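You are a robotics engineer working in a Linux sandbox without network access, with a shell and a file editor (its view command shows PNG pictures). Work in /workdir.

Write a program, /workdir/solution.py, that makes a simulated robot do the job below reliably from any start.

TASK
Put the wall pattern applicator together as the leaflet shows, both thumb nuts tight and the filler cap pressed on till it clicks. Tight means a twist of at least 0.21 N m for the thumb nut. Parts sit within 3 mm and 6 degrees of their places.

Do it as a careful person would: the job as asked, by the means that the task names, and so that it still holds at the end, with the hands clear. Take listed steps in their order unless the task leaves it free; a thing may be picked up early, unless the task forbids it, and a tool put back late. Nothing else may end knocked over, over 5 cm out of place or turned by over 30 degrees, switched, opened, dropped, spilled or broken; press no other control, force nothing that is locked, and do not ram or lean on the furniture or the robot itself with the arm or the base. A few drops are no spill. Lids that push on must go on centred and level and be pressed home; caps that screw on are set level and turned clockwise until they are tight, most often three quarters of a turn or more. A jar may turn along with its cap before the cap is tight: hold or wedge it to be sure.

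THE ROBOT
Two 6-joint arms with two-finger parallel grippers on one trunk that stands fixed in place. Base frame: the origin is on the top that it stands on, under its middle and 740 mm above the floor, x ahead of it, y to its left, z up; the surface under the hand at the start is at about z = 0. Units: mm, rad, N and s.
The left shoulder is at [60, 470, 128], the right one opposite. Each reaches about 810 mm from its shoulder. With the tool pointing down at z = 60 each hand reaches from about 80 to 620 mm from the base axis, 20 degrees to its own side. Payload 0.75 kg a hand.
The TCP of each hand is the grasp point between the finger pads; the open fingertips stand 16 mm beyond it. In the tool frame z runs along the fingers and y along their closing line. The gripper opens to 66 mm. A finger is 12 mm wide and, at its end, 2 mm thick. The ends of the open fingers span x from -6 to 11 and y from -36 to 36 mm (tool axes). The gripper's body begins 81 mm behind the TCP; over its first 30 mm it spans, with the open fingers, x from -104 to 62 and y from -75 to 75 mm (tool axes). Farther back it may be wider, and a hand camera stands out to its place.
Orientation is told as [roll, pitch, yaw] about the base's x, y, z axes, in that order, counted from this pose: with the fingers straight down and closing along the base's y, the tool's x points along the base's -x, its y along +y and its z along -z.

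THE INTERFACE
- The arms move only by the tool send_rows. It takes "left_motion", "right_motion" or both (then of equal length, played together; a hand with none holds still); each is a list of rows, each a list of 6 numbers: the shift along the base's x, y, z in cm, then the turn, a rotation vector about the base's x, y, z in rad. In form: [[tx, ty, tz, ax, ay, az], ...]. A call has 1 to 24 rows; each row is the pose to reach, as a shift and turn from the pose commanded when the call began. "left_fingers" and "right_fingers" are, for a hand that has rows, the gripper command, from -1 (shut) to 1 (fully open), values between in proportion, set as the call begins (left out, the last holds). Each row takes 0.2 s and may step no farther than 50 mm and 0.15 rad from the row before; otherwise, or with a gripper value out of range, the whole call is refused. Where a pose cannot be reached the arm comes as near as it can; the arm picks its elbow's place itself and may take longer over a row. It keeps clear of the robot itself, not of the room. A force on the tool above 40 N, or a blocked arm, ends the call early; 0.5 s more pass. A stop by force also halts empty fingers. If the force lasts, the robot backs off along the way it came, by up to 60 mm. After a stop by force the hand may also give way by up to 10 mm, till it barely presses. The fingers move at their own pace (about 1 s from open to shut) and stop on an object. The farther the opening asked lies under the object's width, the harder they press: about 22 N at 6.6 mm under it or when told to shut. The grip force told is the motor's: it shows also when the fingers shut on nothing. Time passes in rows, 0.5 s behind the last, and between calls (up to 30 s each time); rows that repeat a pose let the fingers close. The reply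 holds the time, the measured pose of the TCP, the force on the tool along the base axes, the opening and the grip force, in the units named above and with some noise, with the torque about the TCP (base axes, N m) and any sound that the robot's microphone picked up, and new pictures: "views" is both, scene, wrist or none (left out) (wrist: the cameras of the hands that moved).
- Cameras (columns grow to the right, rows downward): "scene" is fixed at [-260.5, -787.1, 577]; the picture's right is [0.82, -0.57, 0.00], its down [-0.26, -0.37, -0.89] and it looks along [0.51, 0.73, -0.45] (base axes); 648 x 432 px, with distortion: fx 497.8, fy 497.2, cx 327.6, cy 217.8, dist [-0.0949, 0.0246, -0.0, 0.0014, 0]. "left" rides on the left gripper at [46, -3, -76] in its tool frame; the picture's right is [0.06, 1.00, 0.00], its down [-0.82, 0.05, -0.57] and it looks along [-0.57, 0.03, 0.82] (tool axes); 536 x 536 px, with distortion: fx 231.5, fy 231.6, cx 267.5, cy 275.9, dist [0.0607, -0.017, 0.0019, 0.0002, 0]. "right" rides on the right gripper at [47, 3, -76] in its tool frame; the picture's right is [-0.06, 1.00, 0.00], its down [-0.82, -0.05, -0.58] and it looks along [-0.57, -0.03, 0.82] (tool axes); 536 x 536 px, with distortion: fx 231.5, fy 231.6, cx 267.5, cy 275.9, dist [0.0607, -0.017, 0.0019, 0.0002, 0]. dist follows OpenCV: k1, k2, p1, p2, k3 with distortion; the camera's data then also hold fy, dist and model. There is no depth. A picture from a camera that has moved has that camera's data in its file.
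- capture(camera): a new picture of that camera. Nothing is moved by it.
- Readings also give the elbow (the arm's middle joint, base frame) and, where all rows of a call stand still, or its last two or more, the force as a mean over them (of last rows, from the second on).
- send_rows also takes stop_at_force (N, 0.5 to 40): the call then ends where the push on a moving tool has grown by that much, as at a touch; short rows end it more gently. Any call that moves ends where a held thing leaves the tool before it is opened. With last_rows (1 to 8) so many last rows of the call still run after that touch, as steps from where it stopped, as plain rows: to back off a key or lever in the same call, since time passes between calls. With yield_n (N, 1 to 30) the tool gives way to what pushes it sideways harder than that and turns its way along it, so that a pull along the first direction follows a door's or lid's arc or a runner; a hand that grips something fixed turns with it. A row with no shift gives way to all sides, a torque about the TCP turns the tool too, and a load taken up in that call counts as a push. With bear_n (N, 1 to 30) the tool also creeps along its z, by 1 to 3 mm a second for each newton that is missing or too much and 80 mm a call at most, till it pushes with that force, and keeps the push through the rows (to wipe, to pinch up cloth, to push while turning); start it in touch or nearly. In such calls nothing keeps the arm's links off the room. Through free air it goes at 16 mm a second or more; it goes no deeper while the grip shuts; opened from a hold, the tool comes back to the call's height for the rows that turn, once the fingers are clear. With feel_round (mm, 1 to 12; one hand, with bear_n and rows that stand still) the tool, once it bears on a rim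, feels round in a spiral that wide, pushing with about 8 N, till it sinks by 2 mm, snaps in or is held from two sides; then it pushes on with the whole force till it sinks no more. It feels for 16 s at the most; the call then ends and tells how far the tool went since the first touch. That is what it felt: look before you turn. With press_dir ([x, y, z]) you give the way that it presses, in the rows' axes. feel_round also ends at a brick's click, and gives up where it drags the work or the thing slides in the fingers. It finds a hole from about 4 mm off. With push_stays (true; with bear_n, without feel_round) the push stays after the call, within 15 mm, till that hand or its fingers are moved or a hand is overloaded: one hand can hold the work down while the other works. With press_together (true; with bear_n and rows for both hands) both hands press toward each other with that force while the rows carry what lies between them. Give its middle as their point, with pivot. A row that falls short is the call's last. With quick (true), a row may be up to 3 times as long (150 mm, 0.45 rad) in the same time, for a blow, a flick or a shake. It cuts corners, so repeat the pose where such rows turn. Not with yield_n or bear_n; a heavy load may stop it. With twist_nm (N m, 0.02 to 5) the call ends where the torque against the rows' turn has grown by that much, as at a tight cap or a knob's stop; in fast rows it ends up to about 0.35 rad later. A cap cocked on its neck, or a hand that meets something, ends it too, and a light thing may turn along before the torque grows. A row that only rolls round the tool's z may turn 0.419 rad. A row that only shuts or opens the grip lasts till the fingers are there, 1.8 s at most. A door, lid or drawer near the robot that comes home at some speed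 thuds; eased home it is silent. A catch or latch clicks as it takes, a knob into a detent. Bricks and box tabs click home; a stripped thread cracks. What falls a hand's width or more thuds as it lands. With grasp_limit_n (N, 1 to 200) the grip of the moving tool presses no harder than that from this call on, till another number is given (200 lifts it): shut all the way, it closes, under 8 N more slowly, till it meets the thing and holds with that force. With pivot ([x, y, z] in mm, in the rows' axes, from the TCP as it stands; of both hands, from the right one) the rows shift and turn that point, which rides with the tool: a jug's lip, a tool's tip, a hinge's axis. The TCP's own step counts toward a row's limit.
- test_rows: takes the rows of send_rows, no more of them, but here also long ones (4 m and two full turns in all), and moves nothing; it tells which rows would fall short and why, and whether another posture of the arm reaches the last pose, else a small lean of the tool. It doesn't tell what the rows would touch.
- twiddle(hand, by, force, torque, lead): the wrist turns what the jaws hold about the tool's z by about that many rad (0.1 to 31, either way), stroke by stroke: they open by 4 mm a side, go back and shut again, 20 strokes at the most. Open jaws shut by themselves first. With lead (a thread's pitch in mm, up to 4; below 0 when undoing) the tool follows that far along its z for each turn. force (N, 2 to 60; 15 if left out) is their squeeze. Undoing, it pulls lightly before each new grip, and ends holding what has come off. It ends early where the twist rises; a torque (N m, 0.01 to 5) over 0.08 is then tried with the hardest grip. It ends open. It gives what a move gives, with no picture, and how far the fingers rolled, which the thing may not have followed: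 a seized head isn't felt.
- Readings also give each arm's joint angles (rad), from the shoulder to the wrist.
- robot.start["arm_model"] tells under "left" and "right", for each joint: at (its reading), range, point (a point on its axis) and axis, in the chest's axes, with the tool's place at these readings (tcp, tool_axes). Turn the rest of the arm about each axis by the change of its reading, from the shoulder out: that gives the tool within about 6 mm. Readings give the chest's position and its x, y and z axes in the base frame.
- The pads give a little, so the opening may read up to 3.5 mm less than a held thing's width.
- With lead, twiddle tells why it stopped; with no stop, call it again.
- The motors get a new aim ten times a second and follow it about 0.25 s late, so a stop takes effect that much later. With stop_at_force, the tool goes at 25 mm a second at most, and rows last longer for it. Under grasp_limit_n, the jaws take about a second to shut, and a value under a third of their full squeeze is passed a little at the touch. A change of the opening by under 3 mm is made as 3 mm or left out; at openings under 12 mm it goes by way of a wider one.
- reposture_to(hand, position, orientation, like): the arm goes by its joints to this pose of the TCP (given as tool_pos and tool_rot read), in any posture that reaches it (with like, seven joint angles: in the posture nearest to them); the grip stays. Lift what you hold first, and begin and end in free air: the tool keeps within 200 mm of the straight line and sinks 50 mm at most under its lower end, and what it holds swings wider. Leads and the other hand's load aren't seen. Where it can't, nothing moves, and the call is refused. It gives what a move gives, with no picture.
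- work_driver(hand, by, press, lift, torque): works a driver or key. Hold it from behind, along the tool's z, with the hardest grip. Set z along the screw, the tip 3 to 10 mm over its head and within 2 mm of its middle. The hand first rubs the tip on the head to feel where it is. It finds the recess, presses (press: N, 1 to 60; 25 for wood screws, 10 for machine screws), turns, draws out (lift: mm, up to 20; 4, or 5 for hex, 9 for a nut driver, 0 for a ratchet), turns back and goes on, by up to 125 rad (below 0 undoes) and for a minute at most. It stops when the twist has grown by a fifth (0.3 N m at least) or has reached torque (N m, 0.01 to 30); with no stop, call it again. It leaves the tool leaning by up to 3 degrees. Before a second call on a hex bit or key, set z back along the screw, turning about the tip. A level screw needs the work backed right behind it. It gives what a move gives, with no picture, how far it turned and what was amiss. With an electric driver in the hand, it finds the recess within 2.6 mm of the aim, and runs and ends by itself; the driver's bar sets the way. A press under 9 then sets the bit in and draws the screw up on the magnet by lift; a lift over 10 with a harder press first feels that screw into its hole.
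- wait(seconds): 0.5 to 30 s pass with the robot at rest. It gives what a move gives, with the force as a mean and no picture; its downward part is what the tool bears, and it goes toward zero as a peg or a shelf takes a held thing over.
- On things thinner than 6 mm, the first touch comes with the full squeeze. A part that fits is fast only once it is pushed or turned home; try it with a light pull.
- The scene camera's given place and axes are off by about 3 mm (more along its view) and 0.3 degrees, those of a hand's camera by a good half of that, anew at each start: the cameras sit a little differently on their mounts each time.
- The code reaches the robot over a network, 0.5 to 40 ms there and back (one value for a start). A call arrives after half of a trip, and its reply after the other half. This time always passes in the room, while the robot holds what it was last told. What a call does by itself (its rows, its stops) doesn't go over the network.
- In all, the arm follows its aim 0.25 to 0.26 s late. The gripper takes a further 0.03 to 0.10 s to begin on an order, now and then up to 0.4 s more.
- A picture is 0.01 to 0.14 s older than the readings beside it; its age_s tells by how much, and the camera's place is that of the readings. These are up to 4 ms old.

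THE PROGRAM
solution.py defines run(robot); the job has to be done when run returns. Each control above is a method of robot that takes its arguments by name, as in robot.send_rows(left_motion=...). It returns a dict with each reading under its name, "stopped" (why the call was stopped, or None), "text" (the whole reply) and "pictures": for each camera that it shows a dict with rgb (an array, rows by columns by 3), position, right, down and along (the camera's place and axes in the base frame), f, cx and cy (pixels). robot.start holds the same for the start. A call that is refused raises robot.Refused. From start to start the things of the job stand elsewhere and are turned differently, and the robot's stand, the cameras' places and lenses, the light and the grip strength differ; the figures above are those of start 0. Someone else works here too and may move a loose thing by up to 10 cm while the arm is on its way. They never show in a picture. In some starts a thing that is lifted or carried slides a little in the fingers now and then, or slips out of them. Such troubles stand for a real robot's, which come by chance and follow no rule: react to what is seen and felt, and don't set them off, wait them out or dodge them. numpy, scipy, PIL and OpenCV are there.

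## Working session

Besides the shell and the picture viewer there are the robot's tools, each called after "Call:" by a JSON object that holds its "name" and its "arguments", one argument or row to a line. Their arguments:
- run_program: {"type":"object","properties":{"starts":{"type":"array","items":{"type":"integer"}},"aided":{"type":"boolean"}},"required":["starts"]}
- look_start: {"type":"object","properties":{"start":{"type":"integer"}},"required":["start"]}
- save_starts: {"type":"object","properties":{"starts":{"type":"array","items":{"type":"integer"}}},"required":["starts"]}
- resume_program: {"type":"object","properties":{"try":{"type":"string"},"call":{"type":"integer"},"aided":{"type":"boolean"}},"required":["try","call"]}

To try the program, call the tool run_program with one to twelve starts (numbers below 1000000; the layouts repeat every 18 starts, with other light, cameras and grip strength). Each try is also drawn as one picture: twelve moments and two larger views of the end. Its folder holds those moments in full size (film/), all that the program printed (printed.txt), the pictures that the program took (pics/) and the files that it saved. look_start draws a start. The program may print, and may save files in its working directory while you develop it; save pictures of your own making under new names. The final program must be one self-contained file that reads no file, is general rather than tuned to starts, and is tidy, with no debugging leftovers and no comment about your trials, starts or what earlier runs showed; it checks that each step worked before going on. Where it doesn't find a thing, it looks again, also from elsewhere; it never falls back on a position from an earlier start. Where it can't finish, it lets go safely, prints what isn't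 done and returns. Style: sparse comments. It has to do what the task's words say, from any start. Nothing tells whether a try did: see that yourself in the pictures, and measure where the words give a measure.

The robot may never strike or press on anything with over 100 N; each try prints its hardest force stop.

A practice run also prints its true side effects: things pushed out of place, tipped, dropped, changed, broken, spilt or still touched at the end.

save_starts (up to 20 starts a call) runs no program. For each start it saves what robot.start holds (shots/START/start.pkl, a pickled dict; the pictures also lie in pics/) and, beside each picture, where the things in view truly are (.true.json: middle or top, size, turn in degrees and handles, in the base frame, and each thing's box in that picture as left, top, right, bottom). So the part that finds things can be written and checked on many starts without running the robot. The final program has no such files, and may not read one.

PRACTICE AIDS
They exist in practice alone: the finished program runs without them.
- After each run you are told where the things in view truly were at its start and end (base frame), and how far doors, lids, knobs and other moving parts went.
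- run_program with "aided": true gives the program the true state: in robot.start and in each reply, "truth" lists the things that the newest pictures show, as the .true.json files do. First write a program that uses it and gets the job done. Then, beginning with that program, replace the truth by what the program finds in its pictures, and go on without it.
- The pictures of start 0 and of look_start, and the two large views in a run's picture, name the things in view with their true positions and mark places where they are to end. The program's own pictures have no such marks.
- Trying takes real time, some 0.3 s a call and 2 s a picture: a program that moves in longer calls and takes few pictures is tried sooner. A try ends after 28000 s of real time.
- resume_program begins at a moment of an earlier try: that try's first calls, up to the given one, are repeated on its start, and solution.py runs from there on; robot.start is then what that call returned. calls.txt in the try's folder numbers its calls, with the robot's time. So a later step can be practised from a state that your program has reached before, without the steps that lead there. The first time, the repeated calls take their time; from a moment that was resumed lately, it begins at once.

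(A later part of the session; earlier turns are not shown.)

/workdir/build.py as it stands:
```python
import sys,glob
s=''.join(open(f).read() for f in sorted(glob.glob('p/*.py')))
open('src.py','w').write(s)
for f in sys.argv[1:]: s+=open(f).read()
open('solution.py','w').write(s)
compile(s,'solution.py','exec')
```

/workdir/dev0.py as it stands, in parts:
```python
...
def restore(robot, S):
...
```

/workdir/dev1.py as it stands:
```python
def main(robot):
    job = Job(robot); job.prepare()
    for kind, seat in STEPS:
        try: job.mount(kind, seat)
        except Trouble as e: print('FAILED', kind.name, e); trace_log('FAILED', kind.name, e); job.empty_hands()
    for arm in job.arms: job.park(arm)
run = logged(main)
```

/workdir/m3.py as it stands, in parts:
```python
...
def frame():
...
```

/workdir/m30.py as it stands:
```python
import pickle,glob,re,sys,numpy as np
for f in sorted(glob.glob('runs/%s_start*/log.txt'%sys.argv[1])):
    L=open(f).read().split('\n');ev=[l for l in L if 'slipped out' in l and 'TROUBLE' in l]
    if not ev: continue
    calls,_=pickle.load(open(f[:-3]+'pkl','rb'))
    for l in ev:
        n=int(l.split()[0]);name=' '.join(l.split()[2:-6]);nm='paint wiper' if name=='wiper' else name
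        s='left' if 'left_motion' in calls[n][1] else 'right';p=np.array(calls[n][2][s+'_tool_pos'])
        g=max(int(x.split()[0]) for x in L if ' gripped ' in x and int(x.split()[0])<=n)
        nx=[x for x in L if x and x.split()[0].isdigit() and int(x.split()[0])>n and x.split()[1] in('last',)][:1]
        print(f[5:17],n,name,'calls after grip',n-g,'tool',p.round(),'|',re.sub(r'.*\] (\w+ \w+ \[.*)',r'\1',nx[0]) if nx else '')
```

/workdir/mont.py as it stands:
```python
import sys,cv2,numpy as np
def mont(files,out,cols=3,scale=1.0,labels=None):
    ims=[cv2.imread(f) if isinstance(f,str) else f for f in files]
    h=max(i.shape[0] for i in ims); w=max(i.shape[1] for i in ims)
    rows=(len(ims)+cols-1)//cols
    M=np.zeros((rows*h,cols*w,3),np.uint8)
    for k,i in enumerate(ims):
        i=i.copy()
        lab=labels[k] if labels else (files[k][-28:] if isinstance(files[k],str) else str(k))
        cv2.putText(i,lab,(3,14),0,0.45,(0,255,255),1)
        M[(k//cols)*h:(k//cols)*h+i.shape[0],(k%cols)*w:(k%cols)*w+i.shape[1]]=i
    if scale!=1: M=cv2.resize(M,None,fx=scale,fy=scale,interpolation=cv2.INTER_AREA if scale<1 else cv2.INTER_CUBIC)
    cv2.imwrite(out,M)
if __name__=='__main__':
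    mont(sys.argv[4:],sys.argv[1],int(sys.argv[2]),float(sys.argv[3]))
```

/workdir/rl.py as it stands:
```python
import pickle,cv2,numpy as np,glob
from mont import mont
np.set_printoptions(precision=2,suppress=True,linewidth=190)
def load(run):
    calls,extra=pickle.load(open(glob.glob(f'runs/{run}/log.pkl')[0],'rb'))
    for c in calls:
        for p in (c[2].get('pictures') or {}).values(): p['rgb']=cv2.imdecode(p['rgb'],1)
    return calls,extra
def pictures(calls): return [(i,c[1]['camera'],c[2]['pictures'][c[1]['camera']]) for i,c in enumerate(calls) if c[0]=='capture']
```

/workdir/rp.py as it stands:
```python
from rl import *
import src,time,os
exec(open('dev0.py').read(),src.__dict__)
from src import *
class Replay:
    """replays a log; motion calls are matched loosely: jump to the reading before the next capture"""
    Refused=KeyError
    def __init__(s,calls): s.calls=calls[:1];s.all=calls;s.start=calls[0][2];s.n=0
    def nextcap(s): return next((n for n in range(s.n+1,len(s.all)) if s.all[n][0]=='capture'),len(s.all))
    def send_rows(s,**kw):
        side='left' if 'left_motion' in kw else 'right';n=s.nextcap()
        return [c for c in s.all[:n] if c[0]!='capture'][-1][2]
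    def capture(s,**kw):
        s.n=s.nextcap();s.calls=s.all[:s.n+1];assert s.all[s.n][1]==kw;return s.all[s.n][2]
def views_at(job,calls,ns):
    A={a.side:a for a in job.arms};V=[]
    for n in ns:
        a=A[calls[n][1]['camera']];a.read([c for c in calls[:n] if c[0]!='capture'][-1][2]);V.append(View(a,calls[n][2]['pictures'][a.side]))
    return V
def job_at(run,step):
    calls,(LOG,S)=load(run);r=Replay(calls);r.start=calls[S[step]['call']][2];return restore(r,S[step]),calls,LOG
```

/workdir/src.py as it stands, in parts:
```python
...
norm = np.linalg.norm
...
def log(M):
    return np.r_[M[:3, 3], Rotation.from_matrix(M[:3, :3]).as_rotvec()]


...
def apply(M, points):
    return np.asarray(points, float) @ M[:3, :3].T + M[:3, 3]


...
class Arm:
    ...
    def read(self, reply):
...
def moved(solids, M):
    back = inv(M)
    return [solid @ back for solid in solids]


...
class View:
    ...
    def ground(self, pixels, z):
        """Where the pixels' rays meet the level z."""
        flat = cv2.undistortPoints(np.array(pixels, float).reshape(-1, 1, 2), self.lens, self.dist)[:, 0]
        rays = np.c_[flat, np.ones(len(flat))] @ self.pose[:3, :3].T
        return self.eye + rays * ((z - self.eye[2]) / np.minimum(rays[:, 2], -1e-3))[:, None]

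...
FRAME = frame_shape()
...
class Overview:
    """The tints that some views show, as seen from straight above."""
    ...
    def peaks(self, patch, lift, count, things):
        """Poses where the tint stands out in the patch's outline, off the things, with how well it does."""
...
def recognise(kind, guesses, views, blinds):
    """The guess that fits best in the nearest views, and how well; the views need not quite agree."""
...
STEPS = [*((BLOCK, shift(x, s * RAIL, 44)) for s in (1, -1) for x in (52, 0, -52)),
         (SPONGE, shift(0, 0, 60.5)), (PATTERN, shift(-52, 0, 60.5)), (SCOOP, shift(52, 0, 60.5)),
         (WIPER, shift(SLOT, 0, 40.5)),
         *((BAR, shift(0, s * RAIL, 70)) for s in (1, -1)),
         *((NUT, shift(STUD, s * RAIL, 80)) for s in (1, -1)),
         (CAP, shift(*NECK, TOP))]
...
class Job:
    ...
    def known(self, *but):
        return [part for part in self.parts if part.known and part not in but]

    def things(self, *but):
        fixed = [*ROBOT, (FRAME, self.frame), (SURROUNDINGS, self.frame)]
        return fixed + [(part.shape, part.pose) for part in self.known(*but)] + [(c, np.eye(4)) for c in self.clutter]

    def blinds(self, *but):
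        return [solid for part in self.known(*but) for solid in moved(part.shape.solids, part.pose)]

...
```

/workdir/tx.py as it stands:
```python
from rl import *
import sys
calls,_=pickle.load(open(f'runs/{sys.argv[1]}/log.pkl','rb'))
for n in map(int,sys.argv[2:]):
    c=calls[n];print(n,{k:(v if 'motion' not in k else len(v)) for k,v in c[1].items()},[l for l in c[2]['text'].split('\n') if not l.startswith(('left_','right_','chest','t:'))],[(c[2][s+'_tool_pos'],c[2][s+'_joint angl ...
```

```bash
cd /workdir; python3 tx.py 032_start257 640 641 642 643 644 645 646 647 648 649 650 651 666 667 668 669 670| cut -c1-420
```

```text
640 {'right_motion': 24, 'right_fingers': 1.0} ["right joints allow a turn about the tool's z of: [1.396, -4.712]"] [([-67.8, -115.8, 142.6], [1.679, -0.227, 0.0, 2.358, 1.082, 0.525, 1.686])]
641 {'right_motion': 5, 'right_fingers': 1.0} ["right joints allow a turn about the tool's z of: [1.222, -4.712]"] [([-74.4, -117.6, 140.0], [1.705, -0.223, 0.0, 2.368, 1.108, 0.503, 1.691])]
642 {'camera': 'right'} ['taken'] []
643 {'right_motion': 5, 'right_fingers': 1.0} ["right joints allow a turn about the tool's z of: [2.094, -4.014]"] [([-56.8, -134.6, 61.2], [1.651, -0.061, 0.0, 2.55, 1.738, 0.473, 0.949])]
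644 {'camera': 'right'} ['taken'] []
645 {'right_motion': 1} ["right joints allow a turn about the tool's z of: [2.094, -4.014]"] [([-55.5, -134.6, 60.3], [1.649, -0.061, 0.0, 2.552, 1.744, 0.468, 0.944])]
646 {'right_motion': 1, 'right_fingers': 1.0} ["right joints allow a turn about the tool's z of: [2.094, -4.014]"] [([-55.8, -134.3, 60.7], [1.651, -0.061, 0.0, 2.552, 1.752, 0.468, 0.939])]
647 {'right_motion': 24, 'right_fingers': 1.0} ["right joints allow a turn about the tool's z of: [2.443, -3.491]"] [([-104.8, -139.8, 203.3], [1.833, -0.079, 0.0, 1.801, 0.394, 1.283, 0.497])]
648 {'right_motion': 13, 'right_fingers': 1.0} ["right hand out of reach, approached as far as the arm can: row 8 (row 8: the arm would meet the robot's body; short by 7.0 mm and 0.087 rad)", "right joints allow a turn about the tool's z of: [2.967, -2.967]"] [([-74.7, -137.5, 232.6], [1.894, -0.003, 0.0, 1.566, 0.112, 1.583, 0.086])]
649 {'right_motion': 1} ["right joints allow a turn about the tool's z of: [2.967, -2.967]"] [([-74.6, -137.5, 232.6], [1.894, -0.003, 0.0, 1.566, 0.112, 1.583, 0.086])]
650 {'right_motion': 1, 'right_fingers': 1.0} ["right joints allow a turn about the tool's z of: [2.967, -2.967]"] [([-74.6, -137.5, 232.7], [1.894, -0.003, 0.0, 1.564, 0.112, 1.585, 0.084])]
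651 {'right_motion': 4, 'right_fingers': 1.0} ["right hand out of reach, approached as far as the arm can: row 1 (row 1: the arm would meet the robot's body; short by 5.0 mm and 0.07 rad)", "right joints allow a turn about the tool's z of: [2.967, -2.967]"] [([-74.6, -137.5, 232.7], [1.894, -0.003, 0.0, 1.564, 0.112, 1.585, 0.084])]
666 {'right_motion': 4, 'right_fingers': 1.0} ["right hand out of reach, approached as far as the arm can: row 1 (row 1: the arm would meet the robot's body; short by 4.0 mm and 0.07 rad)", "right joints allow a turn about the tool's z of: [2.967, -2.967]"] [([-74.6, -137.2, 233.1], [1.894, -0.002, 0.0, 1.56, 0.112, 1.587, 0.082])]
667 {'right_motion': 1} ["right joints allow a turn about the tool's z of: [2.967, -2.967]"] [([-74.6, -137.2, 233.1], [1.894, -0.002, 0.0, 1.56, 0.112, 1.587, 0.082])]
668 {'right_motion': 1, 'right_fingers': 1.0} ["right joints allow a turn about the tool's z of: [2.967, -2.967]"] [([-74.6, -137.2, 233.1], [1.894, -0.002, 0.0, 1.56, 0.112, 1.587, 0.082])]
669 {'right_motion': 24} ["right joints allow a turn about the tool's z of: [2.967, -2.967]"] [([266.5, -431.5, 290.1], [0.124, -0.475, 0.0, 1.819, 0.066, 1.791, -0.035])]
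670 {'right_motion': 11} ["right joints allow a turn about the tool's z of: [2.967, -2.967]"] [([246.8, -550.6, 301.6], [-0.466, -0.482, 0.0, 1.784, 0.061, 1.84, -0.061])]
```

```bash
cd /workdir; python3 m30.py 'runs/03[12]*' 2>&1 | tail -20; grep -n STEP runs/032_start254/log.txt | head -8; awk '$1>=281 && $1<=600' runs/032_start254/log.txt | grep -E " (found|plan|last|TROUBLE|gripped|down|put|STEP|FAILED) " | sed 's/  */ /g' | cut -c1-170 | head -70
```

```text
17:71 STEP 0 bearing block t 127.80
32:98 STEP 1 bearing block t 203.60
49:126 STEP 2 bearing block t 250.80
72:181 STEP 3 bearing block t 355.10
153:416 STEP 4 bearing block t 887.40
193:555 STEP 5 bearing block t 1165.50
234:684 STEP 6 sponge roller t 1430.90
251:713 STEP 7 pattern roller t 1484.50
282 TROUBLE bearing block dropped for the test
291 found bearing block 0.79 [50.06 4.53 90. ] [-1. -0. 0.] None
291 plan bearing block False left [ 0.5 0. -0.87] 6.06 [146.5 108.74 10. ] [-1. 0. 0.]
291 TROUBLE bearing block there is no room for the hand
333 found bearing block 0.85 [124.38 578.88 58.18] [-0. -0. 1.] None
333 plan bearing block True left [-0. 0. -1.]
337 last [0.6 0.28] [0.32 1.18 0.25] [ 93.04 570.41 17. ] None
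337 TROUBLE bearing block it is not where it was
342 found bearing block 0.54 [-56.53 540.63 13.01] [ 0. 0. -1.] None
342 plan bearing block False left [ 0.64 0. -0.77] 4.72 [ 111.26 -113.5 10. ] [-1. 0. 0.]
347 last [0.66 0.85] [-0.05 -0.27 0.01] [-88.74 535.49 4.08] None
347 TROUBLE bearing block there is no way to hold it
357 found bearing block 0.63 [-73.49 355.06 9.98] [-1. -0. -0.] None
357 plan bearing block False left [ 0.68 -0. -0.73] 2.98 [ 140. -120. 0.] [0. 0. 1.]
362 last [0.56 0.63] [-0.08 -0.06 -0.02] [-70.32 372.25 20.97] None
362 plan bearing block False left [ 0.67 0.11 -0.74] 2.18 [180. 133. 10.] [-1. 0. 0.]
369 down 0.50 1.48
370 gripped 0.00 21.70 [ 0.26 -0.7 0.6 0. -0. -0. ] [0.3 0.3 1.3]
371 TROUBLE bearing block the grip missed
378 found bearing block 0.60 [-284.74 296.84 92.98] [ 0. 0. -1.] None
378 plan bearing block False left [ 0.81 0. -0.59] 4.71 [186.5 51.26 7. ] [0. 1. 0.]
383 last [0.07 0.4 ] [-0. 0.01 0. ] [-290.67 292.51 114.06] None
383 TROUBLE bearing block it is not where it was
392 found bearing block 0.65 [-537.27 197.86 13.03] [ 0. -0. -1.] None
392 plan bearing block False left [-0.5 -0. -0.87] 2.92 [180. 0. 26.] [ 0. 0. -1.]
396 last [0.54 0.26] [-0.03 -0.03 -0.05] [-550.16 185.97 29.5 ] None
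396 TROUBLE bearing block it is not where it was
405 found bearing block 0.71 [-743.96 13.53 12.96] [-0. -0. 1.] None
405 TROUBLE bearing block it is out of reach
414 found bearing block 0.83 [-768.23 243.87 13.01] [-0. 0. 1.] None
414 TROUBLE bearing block it is out of reach
414 FAILED bearing block it is out of reach
416 STEP 4 bearing block t 887.40
462 found bearing block 0.70 [ 243.57 -592.46 33.98] [-1. -0. -0.] None
462 plan bearing block False right [ 0.35 -0. -0.94] 3.81 [176.15 -82.22 3.42] [-0.34 0. 0.94]
466 last [0.85 0.83] [ 0.01 0.1 -0.06] [ 253.39 -593.67 40.3 ] None
466 plan bearing block False right [-0.58 0.01 -0.81] 2.48 [180. -75.55 3.42] [-0.34 0. 0.94]
470 last [0.42 0.66] [0.09 0. 0.09] [ 258.4 -593.5 36.84] None
470 TROUBLE bearing block it is not where it was
479 found bearing block 0.77 [ 289.07 -373.05 37.01] [0. 0. 1.] None
479 plan bearing block True right [-0. 0. -1.] 0.12 [ 316.87 -129.97 44. ] [0. 0. 1.]
483 last [0.87 0.91] [0.11 0.11 0.11] [ 293.27 -361.1 2.54] bearing block [294.0, -358.0, 13.0] yaw 128.0 tilt 0
483 plan bearing block True right [-0.03 0. -1. ] 0.12 [ 316.87 -129.97 44. ] [0. 0. 1.]
490 down 0.06 1.70
491 gripped 13.30 27.30 [ 0.56 0.26 0.53 -0. -0. -0. ] [1.2 1.2 4.9]
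493 TROUBLE bearing block it slipped out of the fingers
502 found bearing block 0.94 [ 158.04 -198.69 22.95] [0.01 0. 1. ] bearing block [150.0, -198.0, 13.0] yaw -14.0 tilt 0
502 plan bearing block False right [ 0.17 0.01 -0.98] 2.43 [ 180. -160. 0.] [0. 0. 1.]
507 last [0.87 0.88] [ 0.33 -0.18 0.34] [ 151.07 -198.46 0.82] bearing block [150.0, -198.0, 13.0] yaw -14.0 tilt 0
507 plan bearing block False right [ 0.17 -0. -0.98] 2.01 [ 180. -160. 0.] [0. 0. 1.]
514 down -0.07 0.50
515 gripped 19.20 27.10 [ 0.25 0.76 0.64 0. 0.01 -0. ] [-0.5 2.3 6.7]
524 put 0.78 [-0.8 -1.1 11.6]
527 plan bearing block True right [-0. 0. -1.] 1.42 [ 316.87 -129.97 44. ] [0. 0. 1.]
532 last [0.83 0.87] [0.17 0.04 0.01] [ 178.72 -160.83 1.18] bearing block [177.0, -159.0, 13.0] yaw 121.0 tilt 0
532 plan bearing block True right [-0.01 -0. -1. ] 1.42 [ 316.87 -129.97 44. ] [0. 0. 1.]
539 down -0.44 1.10
540 gripped 13.30 26.60 [-0.39 -0.61 0.64 0. -0. -0.01] [0.3 0.5 6. ]
555 STEP 5 bearing block t 1165.50
555 plan bearing block True right [ 0. 0. -1.] 0.15 [ 264.88 -129.02 44. ] [0. 0. 1.]
560 last [0. 0.] [0. 0. 0.] [ 148.86 -211.92 28.11] None
560 TROUBLE bearing block it is not where it was
569 found bearing block 0.80 [22.24 46.97 72.98] [-0. -0. 1.] None
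569 plan bearing block False left [ 0.64 -0. -0.77] 3.21 [140. 40. 0.] [0. 0. 1.]
575 last [0.57] [0. 0. 0.02] [16.12 40.12 28.98] None
575 TROUBLE bearing block there is no way to hold it
```

```bash
cd /workdir; sed -n 1,140p p/2_view.py; cat rl.py
```

```text
# ---------------------------------------------------------------- shapes

def hull(corners):
    """A convex solid as rows (normal, offset); inside, every row is negative."""
    planes = ConvexHull(corners).equations
    return planes[np.unique(planes.round(4), axis=0, return_index=True)[1]]


def cuboid(low, high):
    return np.c_[np.r_[np.eye(3), -np.eye(3)], np.r_[-np.maximum(low, high), np.minimum(low, high)]]


def moved(solids, M):
    back = inv(M)
    return [solid @ back for solid in solids]


def hidden(solids, eye, points, grow):
    """Which points lie behind or inside the solids, grown by so many mm, seen from the eye."""
    mask = np.zeros(len(points), bool)
    rays = points - eye
    for solid in solids:
        slope = rays @ solid[:, :3].T + 1e-12
        t = (grow - solid[:, 3] - solid[:, :3] @ eye) / slope
        mask |= np.where(slope < 0, t, 0).max(1) < np.where(slope < 0, 1, t).min(1).clip(None, 1)
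    return mask


def clearance(solids, points):
    return min(((points @ solid[:, :3].T + solid[:, 3]).max(1).min(initial=np.inf) for solid in solids), default=np.inf)


class Shape:
    """Edges to look for in pictures, with solids and surface points to keep clear of."""

    def __init__(self, spacing):
        self.spacing = spacing
        self.points, self.tangents, self.cloud = (np.zeros((0, 3)) for _ in range(3))
        self.solids, self.bulks, self.barrels, self.fillets = [], [], [], []

    def edges(self, points, tangents):
        self.points = np.r_[self.points, points]
        self.tangents = np.r_[self.tangents, np.broadcast_to(tangents, points.shape)]

    def line(self, a, b, spacing=None):
        a, b = np.array(a, float), np.array(b, float)
        length = norm(b - a)
        n = max(1, round(length / (spacing or self.spacing)))
        end = min(0.25, 0.8 / length)
        self.edges(a + (end + (1 - 2 * end) * (np.arange(n)[:, None] + 0.5) / n) * (b - a), (b - a) / length)

    def outline(self, corners, spacing=None):
        for a, b in zip(corners, corners[1:] + corners[:1]):
            self.line(a, b, spacing)

    def rectangle(self, x0, x1, y0, y1, z, spacing=None):
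        self.outline([(x0, y0, z), (x1, y0, z), (x1, y1, z), (x0, y1, z)], spacing)

    def circle(self, centre, radius, n, axis=2):
        a = np.arange(n) * 2 * math.pi / n
        plane = np.roll(np.eye(3), -axis - 1, 0)[:2]
        self.edges(centre + radius * np.c_[np.cos(a), np.sin(a)] @ plane, np.c_[-np.sin(a), np.cos(a)] @ plane)

    def box(self, low, high, drawn=False, grain=5):
        self.solids.append(cuboid(low, high))
        self.bulks.append(np.array(list(itertools.product(*zip(low, high))), float))
        steps = [np.linspace(a, b, math.ceil(abs(b - a) / grain) + 1) for a, b in zip(low, high)]
        grid = np.stack(np.meshgrid(*steps), -1).reshape(-1, 3)
        self.cloud = np.r_[self.cloud, grid[((grid == low) | (grid == high)).any(1)]]
        if drawn:
            for z in low[2], high[2]:
                self.rectangle(low[0], high[0], low[1], high[1], z)
            for x, y in itertools.product((low[0], high[0]), (low[1], high[1])):
                self.line((x, y, low[2]), (x, y, high[2]), 2)

    def barrel(self, foot, radius, length, n=0, axis=2):
        axes, foot = np.roll(np.eye(3), -axis - 1, 0), np.array(foot, float)
        sides = 8 if radius < 5 else 20
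        a = np.arange(sides) * 2 * math.pi / sides
        ring = np.c_[np.cos(a), np.sin(a)] @ axes[:2]
        normals = np.r_[ring, [axes[2], -axes[2]]]
        self.solids.append(np.c_[normals, -normals @ foot - np.r_[[radius * math.cos(a[1] / 2)] * sides, length, 0]])
        along = np.linspace(0, length, math.ceil(length / 5) + 1)[:, None, None] * axes[2]
        self.bulks.append((foot + radius * ring + along[[0, -1]]).reshape(-1, 3))
        self.cloud = np.r_[self.cloud, (foot + radius * ring + along).reshape(-1, 3), [foot, foot + length * axes[2]]]
        if n:
            self.barrels.append((foot, axes[2], radius, length * np.linspace(0.15, 0.85, n)[:, None]))

    @cached_property
    def middle(self):
        return (self.cloud.min(0) + self.cloud.max(0)) / 2

    @cached_property
    def radius(self):
        return norm(self.cloud - self.middle, axis=1).max()

    def seen_from(self, eye):
        """Edge points and tangents that the shape itself does not hide."""
        points, tangents = [self.points], [self.tangents]
        for foot, axis, radius, heights in self.barrels:
            out = eye - foot - axis * ((eye - foot) @ axis)
            k = min(radius / norm(out), 1)
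            out = out / norm(out)
            across = np.cross(axis, out) * math.sqrt(1 - k * k)
            for side in -1, 1:
                points.append(foot + radius * (k * out + side * across) + heights * axis)
                tangents.append(np.broadcast_to(axis, points[-1].shape))
        for radius, z, rounding in self.fillets:
            out = np.array([(math.cos(a), math.sin(a), 0) for a in np.arange(0, 360, 9) * DEG])
            core = (radius - rounding) * out + (z - rounding) * Z
            slope = -((eye - core) * out).sum(1, keepdims=True) / (eye[2] - z + rounding + 1e-9)
            far = slope[:, 0] > 0
            points.append((core + rounding * (out + slope * Z) / np.hypot(1, slope))[far])
            tangents.append(np.cross(Z, out[far]))
        points, tangents = np.concatenate(points), np.concatenate(tangents)
        shown = ~hidden(self.solids, eye, points, -0.15)
        return points[shown], tangents[shown]


FINGER = np.array([(-1.4, 0, 16.6), (8.4, 0, 16.6), (8.4, 1.9, 16.6), (-1.4, 1.9, 16.6), (16.7, 20.3, -25),
                   (-16, 20.3, -25), (-27, 3, -55), (24, 3, -55), (24, 30, -60), (-27, 30, -60)])
FINGER_SOLID = hull(FINGER)
PADS, TIPS = 12 * Z, 16.6 * Z
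PALM = [((-35, -75, -112), (25, 75, -75)), ((-105, -23, -128), (-35, 23, -80)),
        ((25, -12, -100), (53, 12, -52)), ((-40, -40, -235), (62, 40, -100))]
PALM_SOLIDS = [cuboid(*box) for box in PALM]
PALM_CORNERS = np.array([corner for box in PALM for corner in itertools.product(*zip(*box))], float)


def finger_solids(width):
    solid = FINGER_SOLID @ shift(y=-width / 2)
    return [solid, solid * [1, -1, 1, 1]]


def finger_corners(width):
    corners = FINGER + width / 2 * Y
    return [corners, corners * [1, -1, 1]]

import pickle,cv2,numpy as np,glob
from mont import mont
np.set_printoptions(precision=2,suppress=True,linewidth=190)
def load(run):
    calls,extra=pickle.load(open(glob.glob(f'runs/{run}/log.pkl')[0],'rb'))
    for c in calls:
        for p in (c[2].get('pictures') or {}).values(): p['rgb']=cv2.imdecode(p['rgb'],1)
    return calls,extra
def pictures(calls): return [(i,c[1]['camera'],c[2]['pictures'][c[1]['camera']]) for i,c in enumerate(calls) if c[0]=='capture']
```

```bash
cd /workdir; python3 - <<'E'
from rl import *
calls,_=load('032_start254')
print([(n,c[1]['camera']) for n,c in enumerate(calls) if c[0]=='capture' and 280<n<345])
ims=[calls[n][2]['pictures'][calls[n][1]['camera']]['rgb'][:,:,::-1].copy() for n in range(282,292) if calls[n][0]=='capture']
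mont(ims,'v/a.png',3)
E
```

```text
[(286, 'right'), (288, 'right'), (291, 'right'), (297, 'left'), (299, 'left'), (301, 'left'), (303, 'left'), (305, 'left'), (307, 'left'), (309, 'left'), (311, 'left'), (313, 'left'), (316, 'right'), (318, 'right'), (320, 'right'), (322, 'right'), (324, 'right'), (326, 'right'), (328, 'right'), (330, 'right'), (332, 'right'), (335, 'left'), (337, 'left'), (342, 'left')]
```

View /workdir/v/a.png

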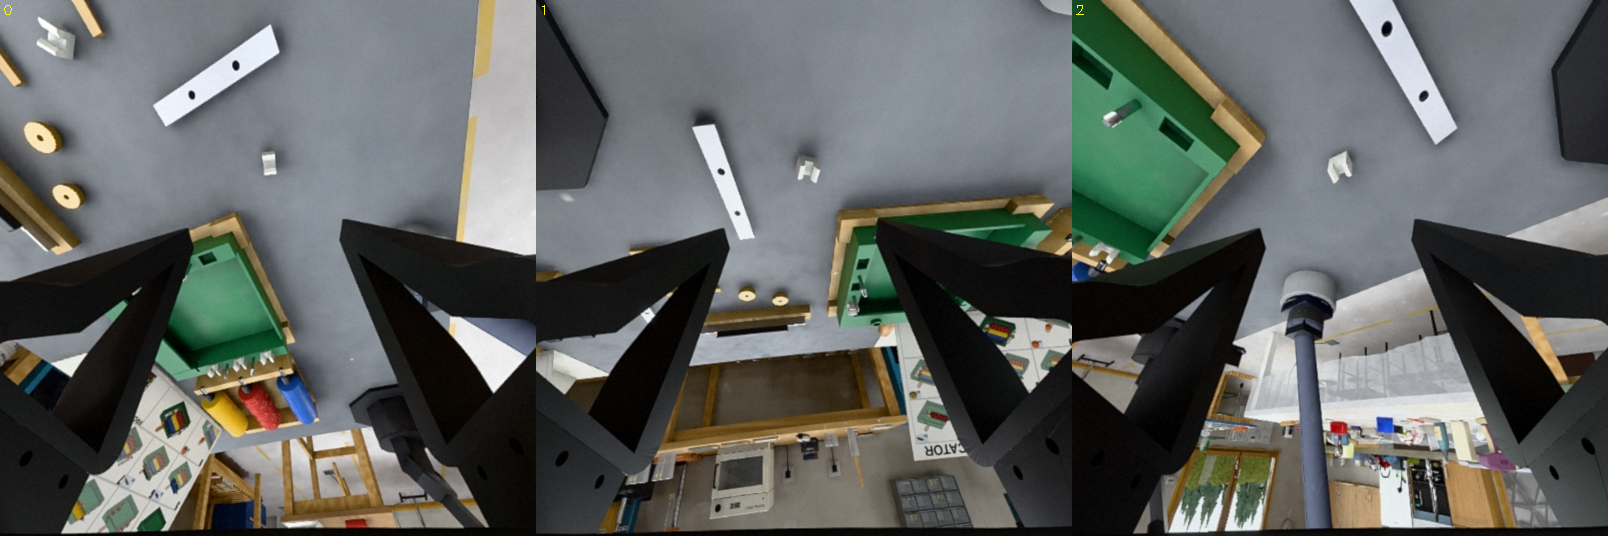

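```bash
cd /workdir; sed -n 141,345p p/2_view.py
```

```text
def finger_shape(width):
    shape = Shape(1.5)
    for s in -1, 1:
        y = s * width / 2
        shape.line((8.42, y + s * 1.88, 16.6), (16.65, y + s * 20.32, -25))
        shape.line((-1.4, y - s * 0.08, 16.6), (-23.56, y + s * 6.02, -45))
        shape.line((-1.4, y - s * 0.08, 16.6), (8.42, y - s * 0.08, 16.6), 1)
    return shape


# ---------------------------------------------------------------- pictures

HUES = {"red": (345, 26, 0.45), "orange": (11, 17, 0.35), "wood": (28, 16, 0.25), "yellow": (38.5, 22, 0.25),
        "green": (95, 70, 0.15), "blue": (205, 35, 0.45)}  # first hue, span, least saturation
TINTS = {name: k for k, name in enumerate(["bare", "pale", *HUES])}


def camera_pose(picture):
    u, _, v = np.linalg.svd(np.array([picture["right"], picture["down"], picture["along"]]).T)
    M = shift(*picture["position"])
    M[:3, :3] = u @ v
    return M


class View:
    """A picture from a wrist camera."""

    def __init__(self, arm, picture):
        self.arm, self.q, self.width = arm, arm.q.copy(), arm.width
        self.rgb = picture["rgb"]
        self.size = self.rgb.shape[0]
        self.lens = np.array([[picture["f"], 0, picture["cx"]], [0, picture["fy"], picture["cy"]], [0, 0, 1]])
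        self.dist = np.array(picture["dist"], float)
        self.update()

    def update(self):
        self.tool = self.arm.tool(self.q)
        self.pose = self.tool @ self.arm.mount
        self.eye, self.back = self.pose[:3, 3], inv(self.pose)

    def pixels(self, points):
        points = apply(self.back, points)
        k1, k2, p1, p2 = self.dist[:4]
        x, y = (np.clip(points[..., i] / np.maximum(points[..., 2], 1e-3), -1.6, 1.6) for i in (0, 1))
        r = x * x + y * y
        k = 1 + r * (k1 + k2 * r)
        u = x * k + 2 * p1 * x * y + p2 * (r + 2 * x * x)
        v = y * k + p1 * (r + 2 * y * y) + 2 * p2 * x * y
        return np.stack([u, v], -1) * self.lens.diagonal()[:2] + self.lens[:2, 2]

    def ground(self, pixels, z):
        """Where the pixels' rays meet the level z."""
        flat = cv2.undistortPoints(np.array(pixels, float).reshape(-1, 1, 2), self.lens, self.dist)[:, 0]
        rays = np.c_[flat, np.ones(len(flat))] @ self.pose[:3, :3].T
        return self.eye + rays * ((z - self.eye[2]) / np.minimum(rays[:, 2], -1e-3))[:, None]

    @property
    @lru_cache(8)
    def image(self):
        return cv2.GaussianBlur(self.rgb.astype(np.float32), (0, 0), 0.6)

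    @cached_property
    def free(self):
        """Pixels that the fingers leave free."""
        mask = np.ones((self.size, self.size), np.uint8)
        t = np.linspace(0, 1, 7)[:, None, None, None]
        for corners in finger_corners(self.width):
            chords = (t * corners[:, None] + (1 - t) * corners).reshape(-1, 3)
            cv2.fillConvexPoly(mask, cv2.convexHull(self.pixels(apply(self.tool, chords)).astype(np.int32)), 0)
        mask[[0, -1]] = mask[:, [0, -1]] = mask[int(0.8 * self.size):] = 0
        return cv2.erode(mask, np.ones((7, 7))) > 0

    def sample(self, layer, pixels):
        at = (pixels + 0.5).astype(int).clip(0, self.size - 1)
        return layer[at[..., 1], at[..., 0]]

    def shows(self, points):
        return self.sample(self.free, self.pixels(points))

    @property
    @lru_cache(12)
    def contrast(self):
        """How well an edge of each of eight directions fits at each pixel."""
        image = cv2.GaussianBlur(self.image, (0, 0), 0.8)
        gx, gy = cv2.Sobel(image, -1, 1, 0) / 8, cv2.Sobel(image, -1, 0, 1) / 8
        xx, xy, yy = (gx * gx).sum(2), (gx * gy).sum(2), (gy * gy).sum(2)
        slopes = [np.sqrt(np.abs(xx * c * c + 2 * xy * c * s + yy * s * s))
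                  for c, s in ((math.cos(a), math.sin(a)) for a in np.arange(8) * math.pi / 8)]
        total = np.sqrt(xx + yy) + 8
        return np.array([100 * (slopes[k] - slopes[k - 4]) / total * self.free for k in range(8)], np.int8)

    @cached_property
    def tints(self):
        """For each pixel, a bit for each of TINTS that it has."""
        top, bottom = self.image.max(2), self.image.min(2)
        bare = (top - bottom < 0.25 * top) & (top > 60) & (top < 230) & self.free
        table = np.median(self.image[bare if bare.sum() > 2000 else self.free], 0) + 1
        for spread in (161, 161), (61, 61):
            ratio = self.image / table
            top, bottom = ratio.max(2), ratio.min(2)
            bare = ((top - bottom < 0.12 * top) & (top > 0.7) & (top < 1.17) & self.free).astype(np.float32)[..., None]
            table = (cv2.blur(self.image * bare, spread) + 0.01 * table) / (cv2.blur(bare, spread)[..., None] + 0.01)
        hue, saturation, value = cv2.split(cv2.cvtColor((self.image / table).astype(np.float32), cv2.COLOR_RGB2HSV))
        grey = (saturation < 0.22) & (value > 0.55)
        pale = grey & (value + 2.5 * saturation * (abs(hue - 50) < 25) > 1.17)
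        hues = [(saturation > least) & (value > 0.3) & ((hue - low) % 360 < span) for low, span, least in HUES.values()]
        return np.packbits(np.dstack([grey & ~pale, pale, *hues]), axis=-1)

    def tints_at(self, pixels):
        return np.unpackbits(self.sample(self.tints, pixels), axis=-1)


# ---------------------------------------------------------------- fitting shapes to pictures

def trace(view, shape, M, blinds=None):
    """The shape's visible edge points with their pixels and the edges' normals there."""
    points, tangents = shape.seen_from(apply(inv(M), view.eye))
    world = apply(M, points)
    pixels = view.pixels(world)
    keep = (pixels > 4).all(1) & (pixels < view.size - 5).all(1)
    if blinds is not None:
        keep &= ~hidden(moved(finger_solids(view.width), view.tool), view.eye, world, 1.3)
        keep &= ~hidden(blinds, view.eye, world, 0.8)
    along = view.pixels(world[keep] + 0.1 * tangents[keep] @ M[:3, :3].T) - pixels[keep]
    along /= norm(along, axis=1, keepdims=True) + 1e-12
    return points[keep], pixels[keep], along[:, ::-1] * [-1, 1]


def match(view, pixels, normals, reach):
    """Offset along each normal to the likeliest edge within reach, and a weight for it."""
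    steps = np.arange(-reach - 1.5, reach + 1.6, 0.5)
    line = pixels[:, None] + normals[:, None] * steps[:, None]
    aside = (normals[:, ::-1] * [-1, 1])[:, None]
    profile = sum(cv2.remap(view.image, (line + k * aside).astype(np.float32), None, cv2.INTER_CUBIC,
                            borderMode=cv2.BORDER_REPLICATE) for k in (-1, 0, 1)) / 3
    slope = norm(profile[:, 2:] - profile[:, :-2], axis=2)
    before, here, after = slope[:, :-2], slope[:, 1:-1], slope[:, 2:]
    merit = ((here >= after) & (here > before)) * np.minimum(here, 25) * np.exp(-1.4 * (steps[2:-2] / reach) ** 2)
    best = np.arange(len(pixels)), merit.argmax(1)
    a, b, c = before[best], here[best], after[best]
    offset = steps[2:-2][best[1]] + 0.25 * (a - c) / np.minimum(a - 2 * b + c, -1e-6)
    return offset, ((merit[best] > 0) & (b > 4.5)) * np.minimum(b / 20, 1)


Fit = namedtuple("Fit", "pose score count information")


def fit(shape, M, views, doubt, reaches=(4, 3, 2, 1.5), blinds=(), axes=None):
    """Refines the pose M; doubt is how far off it may be along and about the given axes."""
    axes = placed(np.eye(4), M[:3, 3]) if axes is None else axes
    local = inv(axes) @ M
    prior = np.diag(1 / np.array(doubt, float) ** 2)
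    d, information, good, count = np.zeros(6), prior, 0, 0
    for reach in (*reaches, reaches[-1]):
        M = axes @ exp(d) @ local
        slopes, offsets, weights = [], [], []
        for view in views:
            points, pixels, normals = trace(view, shape, M, blinds)
            if len(points):
                world = apply(M, points)
                push = np.stack([((view.pixels(world + 0.01 * e) - pixels) * normals).sum(1) * 100
                                 for e in axes[:3, :3].T], 1)
                slopes.append(np.c_[push, np.cross(apply(exp(d) @ local, points) - d[:3], push)])
                for store, value in zip((offsets, weights), match(view, pixels, normals, reach)):
                    store.append(value)
        if not slopes:
            return Fit(M, 0, 0, prior)
        J, offset, weight = np.concatenate(slopes), np.concatenate(offsets), np.concatenate(weights)
        step = np.zeros(6)
        for scale in 0.6, 0.4, 0.25, 0.25:
            w = weight ** 2 / (1 + ((offset - J @ step) / (scale * reach)) ** 2)
            information = J.T @ (J * w[:, None]) + prior
            step = np.linalg.solve(information, J.T @ (w * offset) - prior @ d)
        d = d + step
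        good, count = ((np.abs(offset - J @ step) < 0.7) & (weight > 0)).sum(), len(offset)
    return Fit(axes @ exp(d) @ local, good / count, count, information)


def search(shape, guesses, views, reach, step, best=3, slack=0):
    """Slides each guess over the table and returns the poses whose edges fit best; views may differ by slack steps."""
    span = np.arange(-reach, reach + 0.01, step)
    moves = np.stack(np.meshgrid(span, span), -1).reshape(-1, 2)
    found = []
    for M in guesses:
        total, count = np.zeros(len(moves)), 10
        for view in views:
            points, pixels, normals = trace(view, shape, M)
            pick = np.flatnonzero(view.sample(view.free, pixels))
            pick = pick[::1 + len(pick) // 120]
            world, pixels = apply(M, points[pick]), pixels[pick]
            way = np.round(np.arctan2(normals[pick, 1], normals[pick, 0]) * 8 / math.pi).astype(int) % 8
            drift = np.stack([view.pixels(world + e) - pixels for e in (X, Y)], 1)
            at = (pixels[:, None] + moves @ drift + 0.5).astype(int).clip(0, view.size - 1)
            merit = view.contrast[way[:, None], at[..., 1], at[..., 0]].sum(0).astype(np.float32)
            near = cv2.dilate(merit.reshape(len(span), -1), np.ones((2 * slack + 1,) * 2)).ravel()
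            total += 0.8 * near + 0.2 * merit
            count += len(pick)
        found.append((total.max() / count, shift(*moves[total.argmax()]) @ M))
    return [M for _, M in sorted(found, key=lambda f: -f[0])[:best]]


def best_fit(shape, guesses, views, doubt, **options):
    return max((fit(shape, M, views, doubt, **options) for M in guesses),
               key=lambda f: f.score * f.count / (f.count + 10))
```

```bash
cd /workdir; cat > sk.py <<'E'
"""seek events: python3 sk.py 'glob' -> v/seek_<run>.pkl (light cache)"""
from rp import *
import sys,glob,os
NAME={'wiper':'paint wiper'}
def events(run):
    calls,(LOG,S)=load(run);L=[l.split() for l in open(f'runs/{run}/log.txt').read().split('\n') if l[:1].isdigit()]
    first=S[0]['call'];out=[];step=0;prev=first;last=None
    for w in L:
        n=int(w[0])
        if w[1]=='STEP': step=int(w[2])
        if n>first and (w[1]=='found' or w[1]=='TROUBLE' and 'nowhere' in w) :
            ns=[k for k in range(prev+1,n+1) if calls[k][0]=='capture']
            if ns: out.append(dict(run=run,n=n,step=step,ns=ns,line=' '.join(w),cause=last))
        if w[1] in('TROUBLE','STEP','FAILED','last','put'): prev=max(n,first); last=' '.join(w[1:]) if w[1]!='FAILED' else last
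    return out,calls,S
def setup(e,calls,S):
    r=Replay(calls);r.start=calls[S[e['step']]['call']][2];job=restore(r,S[e['step']]);kind,seat=STEPS[e['step']]
    point=apply(job.frame@seat,(0,0,0));loose=[p for p in job.parts if p.kind is kind and not p.seated]
    part=min(loose,key=lambda p:(p.known,norm(p.middle-point) if p.known else 0));part.known=False
    return job,part
def truth(e,calls,job,part):
    T={}
    for k in range(e['ns'][0],e['ns'][-1]+1):
        for t in calls[k][2].get('truth',[]):
            if t['name']==NAME.get(part.kind.name,part.kind.name) and not any(p.kind is part.kind and norm((p.middle-t['centre'])[:2])<22 for p in job.known()): T[tuple(t['centre'])]=t
    return list(T.values())
if __name__=='__main__':
  for d in sorted(glob.glob(sys.argv[1])):
    run=os.path.basename(d)
    if not os.path.exists(d+'/log.pkl'): continue
    E,calls,S=events(run)
    for e in E:
        job,part=setup(e,calls,S);T=truth(e,calls,job,part);e['truth']=T
    need=set(k for e in E for k in e['ns'])
    light=[(c[0],c[1] if c[0]=='capture' else {},{k:v for k,v in c[2].items() if k!='truth' and(k!='pictures' or i in need or i==0)}) for i,c in enumerate(calls)]
    for c in light:
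        for p in (c[2].get('pictures') or {}).values(): p['rgb']=cv2.imencode('.png',p['rgb'])[1]
    if E: pickle.dump((E,light,S),open(f'v/seek_{run}.pkl','wb'))
    print(run,len(E),sum(len(e['truth'])==1 for e in E),flush=True)
E
df -h /workdir | tail -1; python3 build.py dev0.py dev1.py; (python3 sk.py 'runs/032*' 2>&1 | tail -12) & (python3 sk.py 'runs/031*' 2>&1 | tail -12; python3 sk.py 'runs/029*' 2>&1 | tail -12); wait
```

```text
/dev/vda        252G   12G   70G  15% /
031_start244 0 0
031_start245 1 1
031_start246 0 0
031_start247 0 0
031_start248 0 0
031_start249 3 3
031_start250 0 0
031_start251 0 0
031_start252 0 0
031_start253 0 0
029_start234 1 1
029_start235 6 6
029_start236 0 0
029_start237 2 2
029_start238 5 4
029_start239 1 1
029_start240 5 5
029_start241 12 11
029_start242 7 7
029_start243 7 7
032_start249 7 7
032_start254 16 7
032_start255 2 2
032_start256 16 16
032_start257 14 13
032_start258 8 8
032_start259 21 3
032_start260 21 18
032_start261 8 8
032_start262 29 29
```

```bash
cd /workdir; cat > sk2.py <<'E'
from sk import *
def load_events(f):
    E,calls,S=pickle.load(open(f,'rb'))
    for c in calls:
        for p in (c[2].get('pictures') or {}).values(): p['rgb']=cv2.imdecode(p['rgb'],1)
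    return E,calls,S
def overview(e,job,calls):
    V=views_at(job,calls,e['ns'])
    if len(V)>=18: return Overview(V[-18:]),None
    c=np.mean([v.ground([(268,150)],0)[0] for v in V],0)
    return Overview(V,c[:2],(240,240)),c
if __name__=='__main__':
  for f in sys.argv[1:]:
    E,calls,S=load_events(f);R=[]
    for e in E:
        job,part=setup(e,calls,S);kind=part.kind;o,c=overview(e,job,calls)
        loose=[p for p in job.parts if not p.seated];blinds=moved(FRAME.solids,job.frame)+job.blinds(*loose);rows=[]
        for lift in sorted({*kind.lifts,10,24,45,60,80}):
            for rank,(merit,M) in enumerate(o.peaks(kind.patch,lift,6,job.things())):
                score,pose=recognise(kind,[M@s for s in kind.stances],o.views,blinds)
                rows.append(dict(lift=lift,rank=rank,merit=merit,score=score,pose=pose))
        R.append(dict(e,rows=rows,centre=c,kind=kind.name))
    pickle.dump(R,open(f.replace('seek_','cand_'),'wb'));print(f,flush=True)
E
time (ls v/seek_*.pkl | OMP_NUM_THREADS=1 xargs -P2 -n1 python3 sk2.py 2>&1 | tail -3)
```

```text
Still running in the background as job /tmp/bash_jobs.1000/fcb6cba59812 (pid 738).
```

```bash
cd /workdir; awk '$1>=286 && $1<=425' runs/032_start259/log.txt | grep -E " (found|plan|last|TROUBLE|gripped|down|put|STEP|FAILED|DROP) " | sed 's/  */ /g' | cut -c1-150 | head -40; python3 tx.py 032_start259 299 300 301 381 382 418 419 666 667 | cut -c1-520
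```

```text
292 down -0.89 1.60
293 gripped 13.30 33.00 [-0.67 0.13 2.54 -0. 0. 0. ] [ 0.4 -0.9 3.8]
301 TROUBLE bearing block stopped in row 8 (left hand): the force on the tool passed its limit at 41 N (the readings are from after the stop); the com
313 put 2.23 [-0.1 -2.1 -0.1]
316 plan bearing block True left [-0. -0. -1.] 2.28 [318.02 236.46 44. ] [0. 0. 1.]
320 last [0.86 0.92] [0.11 0.16 0.19] [ 57.31 150.71 0.91] bearing block [57.0, 150.0, 13.0] yaw -20.0 tilt 0
320 plan bearing block True left [-0.01 0. -1. ] 2.28 [318.02 236.46 44. ] [0. 0. 1.]
327 down -0.72 1.70
328 gripped 13.10 33.20 [ 0.83 0.23 1.12 -0. -0. -0.01] [-0.1 0.5 5.4]
330 DROP bearing block [285.73 212.65 120.63]
331 TROUBLE bearing block dropped for the test
340 found bearing block 0.92 [168.14 -7.78 33.99] [-1. 0. 0.] None
340 plan bearing block False right [ 0.81 0. -0.59] 4.19 [120. 180. 0.] [0. 0. 1.]
347 last [0.32 0.88] [ 0.04 -0. -0.01] [170.89 4.81 26.2 ] None
347 TROUBLE bearing block it is not where it was
354 found bearing block 0.80 [124.62 34. 34. ] [-1. -0. 0.] bearing block [115.0, 42.0, 13.0] yaw -134.0 tilt 0
354 plan bearing block False right [ 0.59 -0. -0.81] 3.79 [220. -40. 0.] [0. 0. 1.]
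359 last [0.81 0.89] [ 0.06 -0.05 0.25] [114.27 42.69 2.81] bearing block [115.0, 42.0, 13.0] yaw -134.0 tilt 0
359 plan bearing block True left [ 0. -0. -1.] 3.72 [318.02 236.46 44. ] [0. 0. 1.]
366 last [0.84 0.88] [-0.11 0.11 0.2 ] [114.47 43.46 0.99] bearing block [115.0, 42.0, 13.0] yaw -134.0 tilt 0
366 plan bearing block True left [ 0. -0. -1.] 3.72 [318.02 236.46 44. ] [0. 0. 1.]
372 down 0.84 1.10
373 gripped 13.10 33.00 [-0.01 -0.74 0.25 -0. -0. -0. ] [ 0.7 -2.5 5.9]
382 TROUBLE bearing block stopped in row 10 (left hand): the force on the tool passed its limit at 40 N (the readings are from after the stop); the co
395 put -4.77 [ 0.6 0.9 13.7]
398 plan bearing block True left [-0. 0. -1.] 4.48 [318.02 236.46 44. ] [0. 0. 1.]
402 last [0.86 0.97] [ 0.02 -0.01 0.23] [ 79.46 137.65 0.87] bearing block [79.0, 137.0, 13.0] yaw -180.0 tilt 0
402 plan bearing block True left [-0.01 0. -1. ] 4.48 [318.02 236.46 44. ] [0. 0. 1.]
410 down 0.55 1.20
411 gripped 13.10 33.30 [ 0.36 -0.93 -0.06 0. -0. -0. ] [ 0. -0.7 5.1]
419 TROUBLE bearing block stopped in row 8 (left hand): the force on the tool passed its limit at 44 N (the readings are from after the stop); the com
299 {'left_motion': 10} ["left joints allow a turn about the tool's z of: [0.524, -5.411]"] [([322.7, 238.5, 91.9], [0.731, 0.059, 0.0, 1.969, -0.019, 1.094, -2.423])]
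300 {'left_motion': 10} ["left joints allow a turn about the tool's z of: [0.524, -5.411]"] [([323.2, 237.9, 88.5], [0.733, 0.066, 0.0, 1.972, -0.021, 1.084, -2.414])]
301 {'left_motion': 10} ["left joints allow a turn about the tool's z of: [0.524, -5.411]", 'stops so far: 1, the hardest at 41 N', 'stopped in row 8 (left hand): the force on the tool passed its limit at 41 N (the readings are from after the stop); the commanded pose is now the measured one'] [([322.2, 238.1, 87.9], [0.737, 0.061, 0.0, 1.981, -0.024, 1.073, -2.407])]
381 {'left_motion': 10} ["left joints allow a turn about the tool's z of: [0.524, -5.411]", 'stops so far: 1, the hardest at 41 N'] [([320.3, 237.3, 87.3], [0.745, 0.058, 0.0, 1.988, -0.031, 1.068, -2.402])]
382 {'left_motion': 10} ["left joints allow a turn about the tool's z of: [0.524, -5.411]", 'stops so far: 2, the hardest at 41 N', 'stopped in row 10 (left hand): the force on the tool passed its limit at 40 N (the readings are from after the stop); the commanded pose is now the measured one'] [([316.0, 239.4, 86.5], [0.744, 0.075, 0.0, 1.969, -0.017, 1.119, -2.417])]
418 {'left_motion': 10} ["left joints allow a turn about the tool's z of: [3.665, -2.269]", 'stops so far: 2, the hardest at 41 N'] [([322.1, 237.4, 92.8], [0.73, 0.073, 0.0, 1.948, -0.007, 1.127, 0.714])]
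419 {'left_motion': 10} ["left joints allow a turn about the tool's z of: [3.665, -2.269]", 'stops so far: 3, the hardest at 44 N', 'stopped in row 8 (left hand): the force on the tool passed its limit at 44 N (the readings are from after the stop); the commanded pose is now the measured one'] [([320.6, 236.9, 90.8], [0.731, 0.073, 0.0, 1.953, -0.003, 1.119, 0.712])]
666 {'left_motion': 10} ["left joints allow a turn about the tool's z of: [0.524, -5.411]", 'stops so far: 3, the hardest at 44 N'] [([316.6, 237.0, 85.9], [0.75, 0.073, 0.0, 1.974, -0.024, 1.103, -2.402])]
667 {'left_motion': 10} ["left joints allow a turn about the tool's z of: [0.524, -5.411]", 'stops so far: 4, the hardest at 44 N', 'stopped in row 10 (left hand): the force on the tool passed its limit at 40 N (the readings are from after the stop); the commanded pose is now the measured one'] [([316.2, 237.3, 85.6], [0.749, 0.072, 0.0, 1.977, -0.023, 1.1, -2.402])]
```

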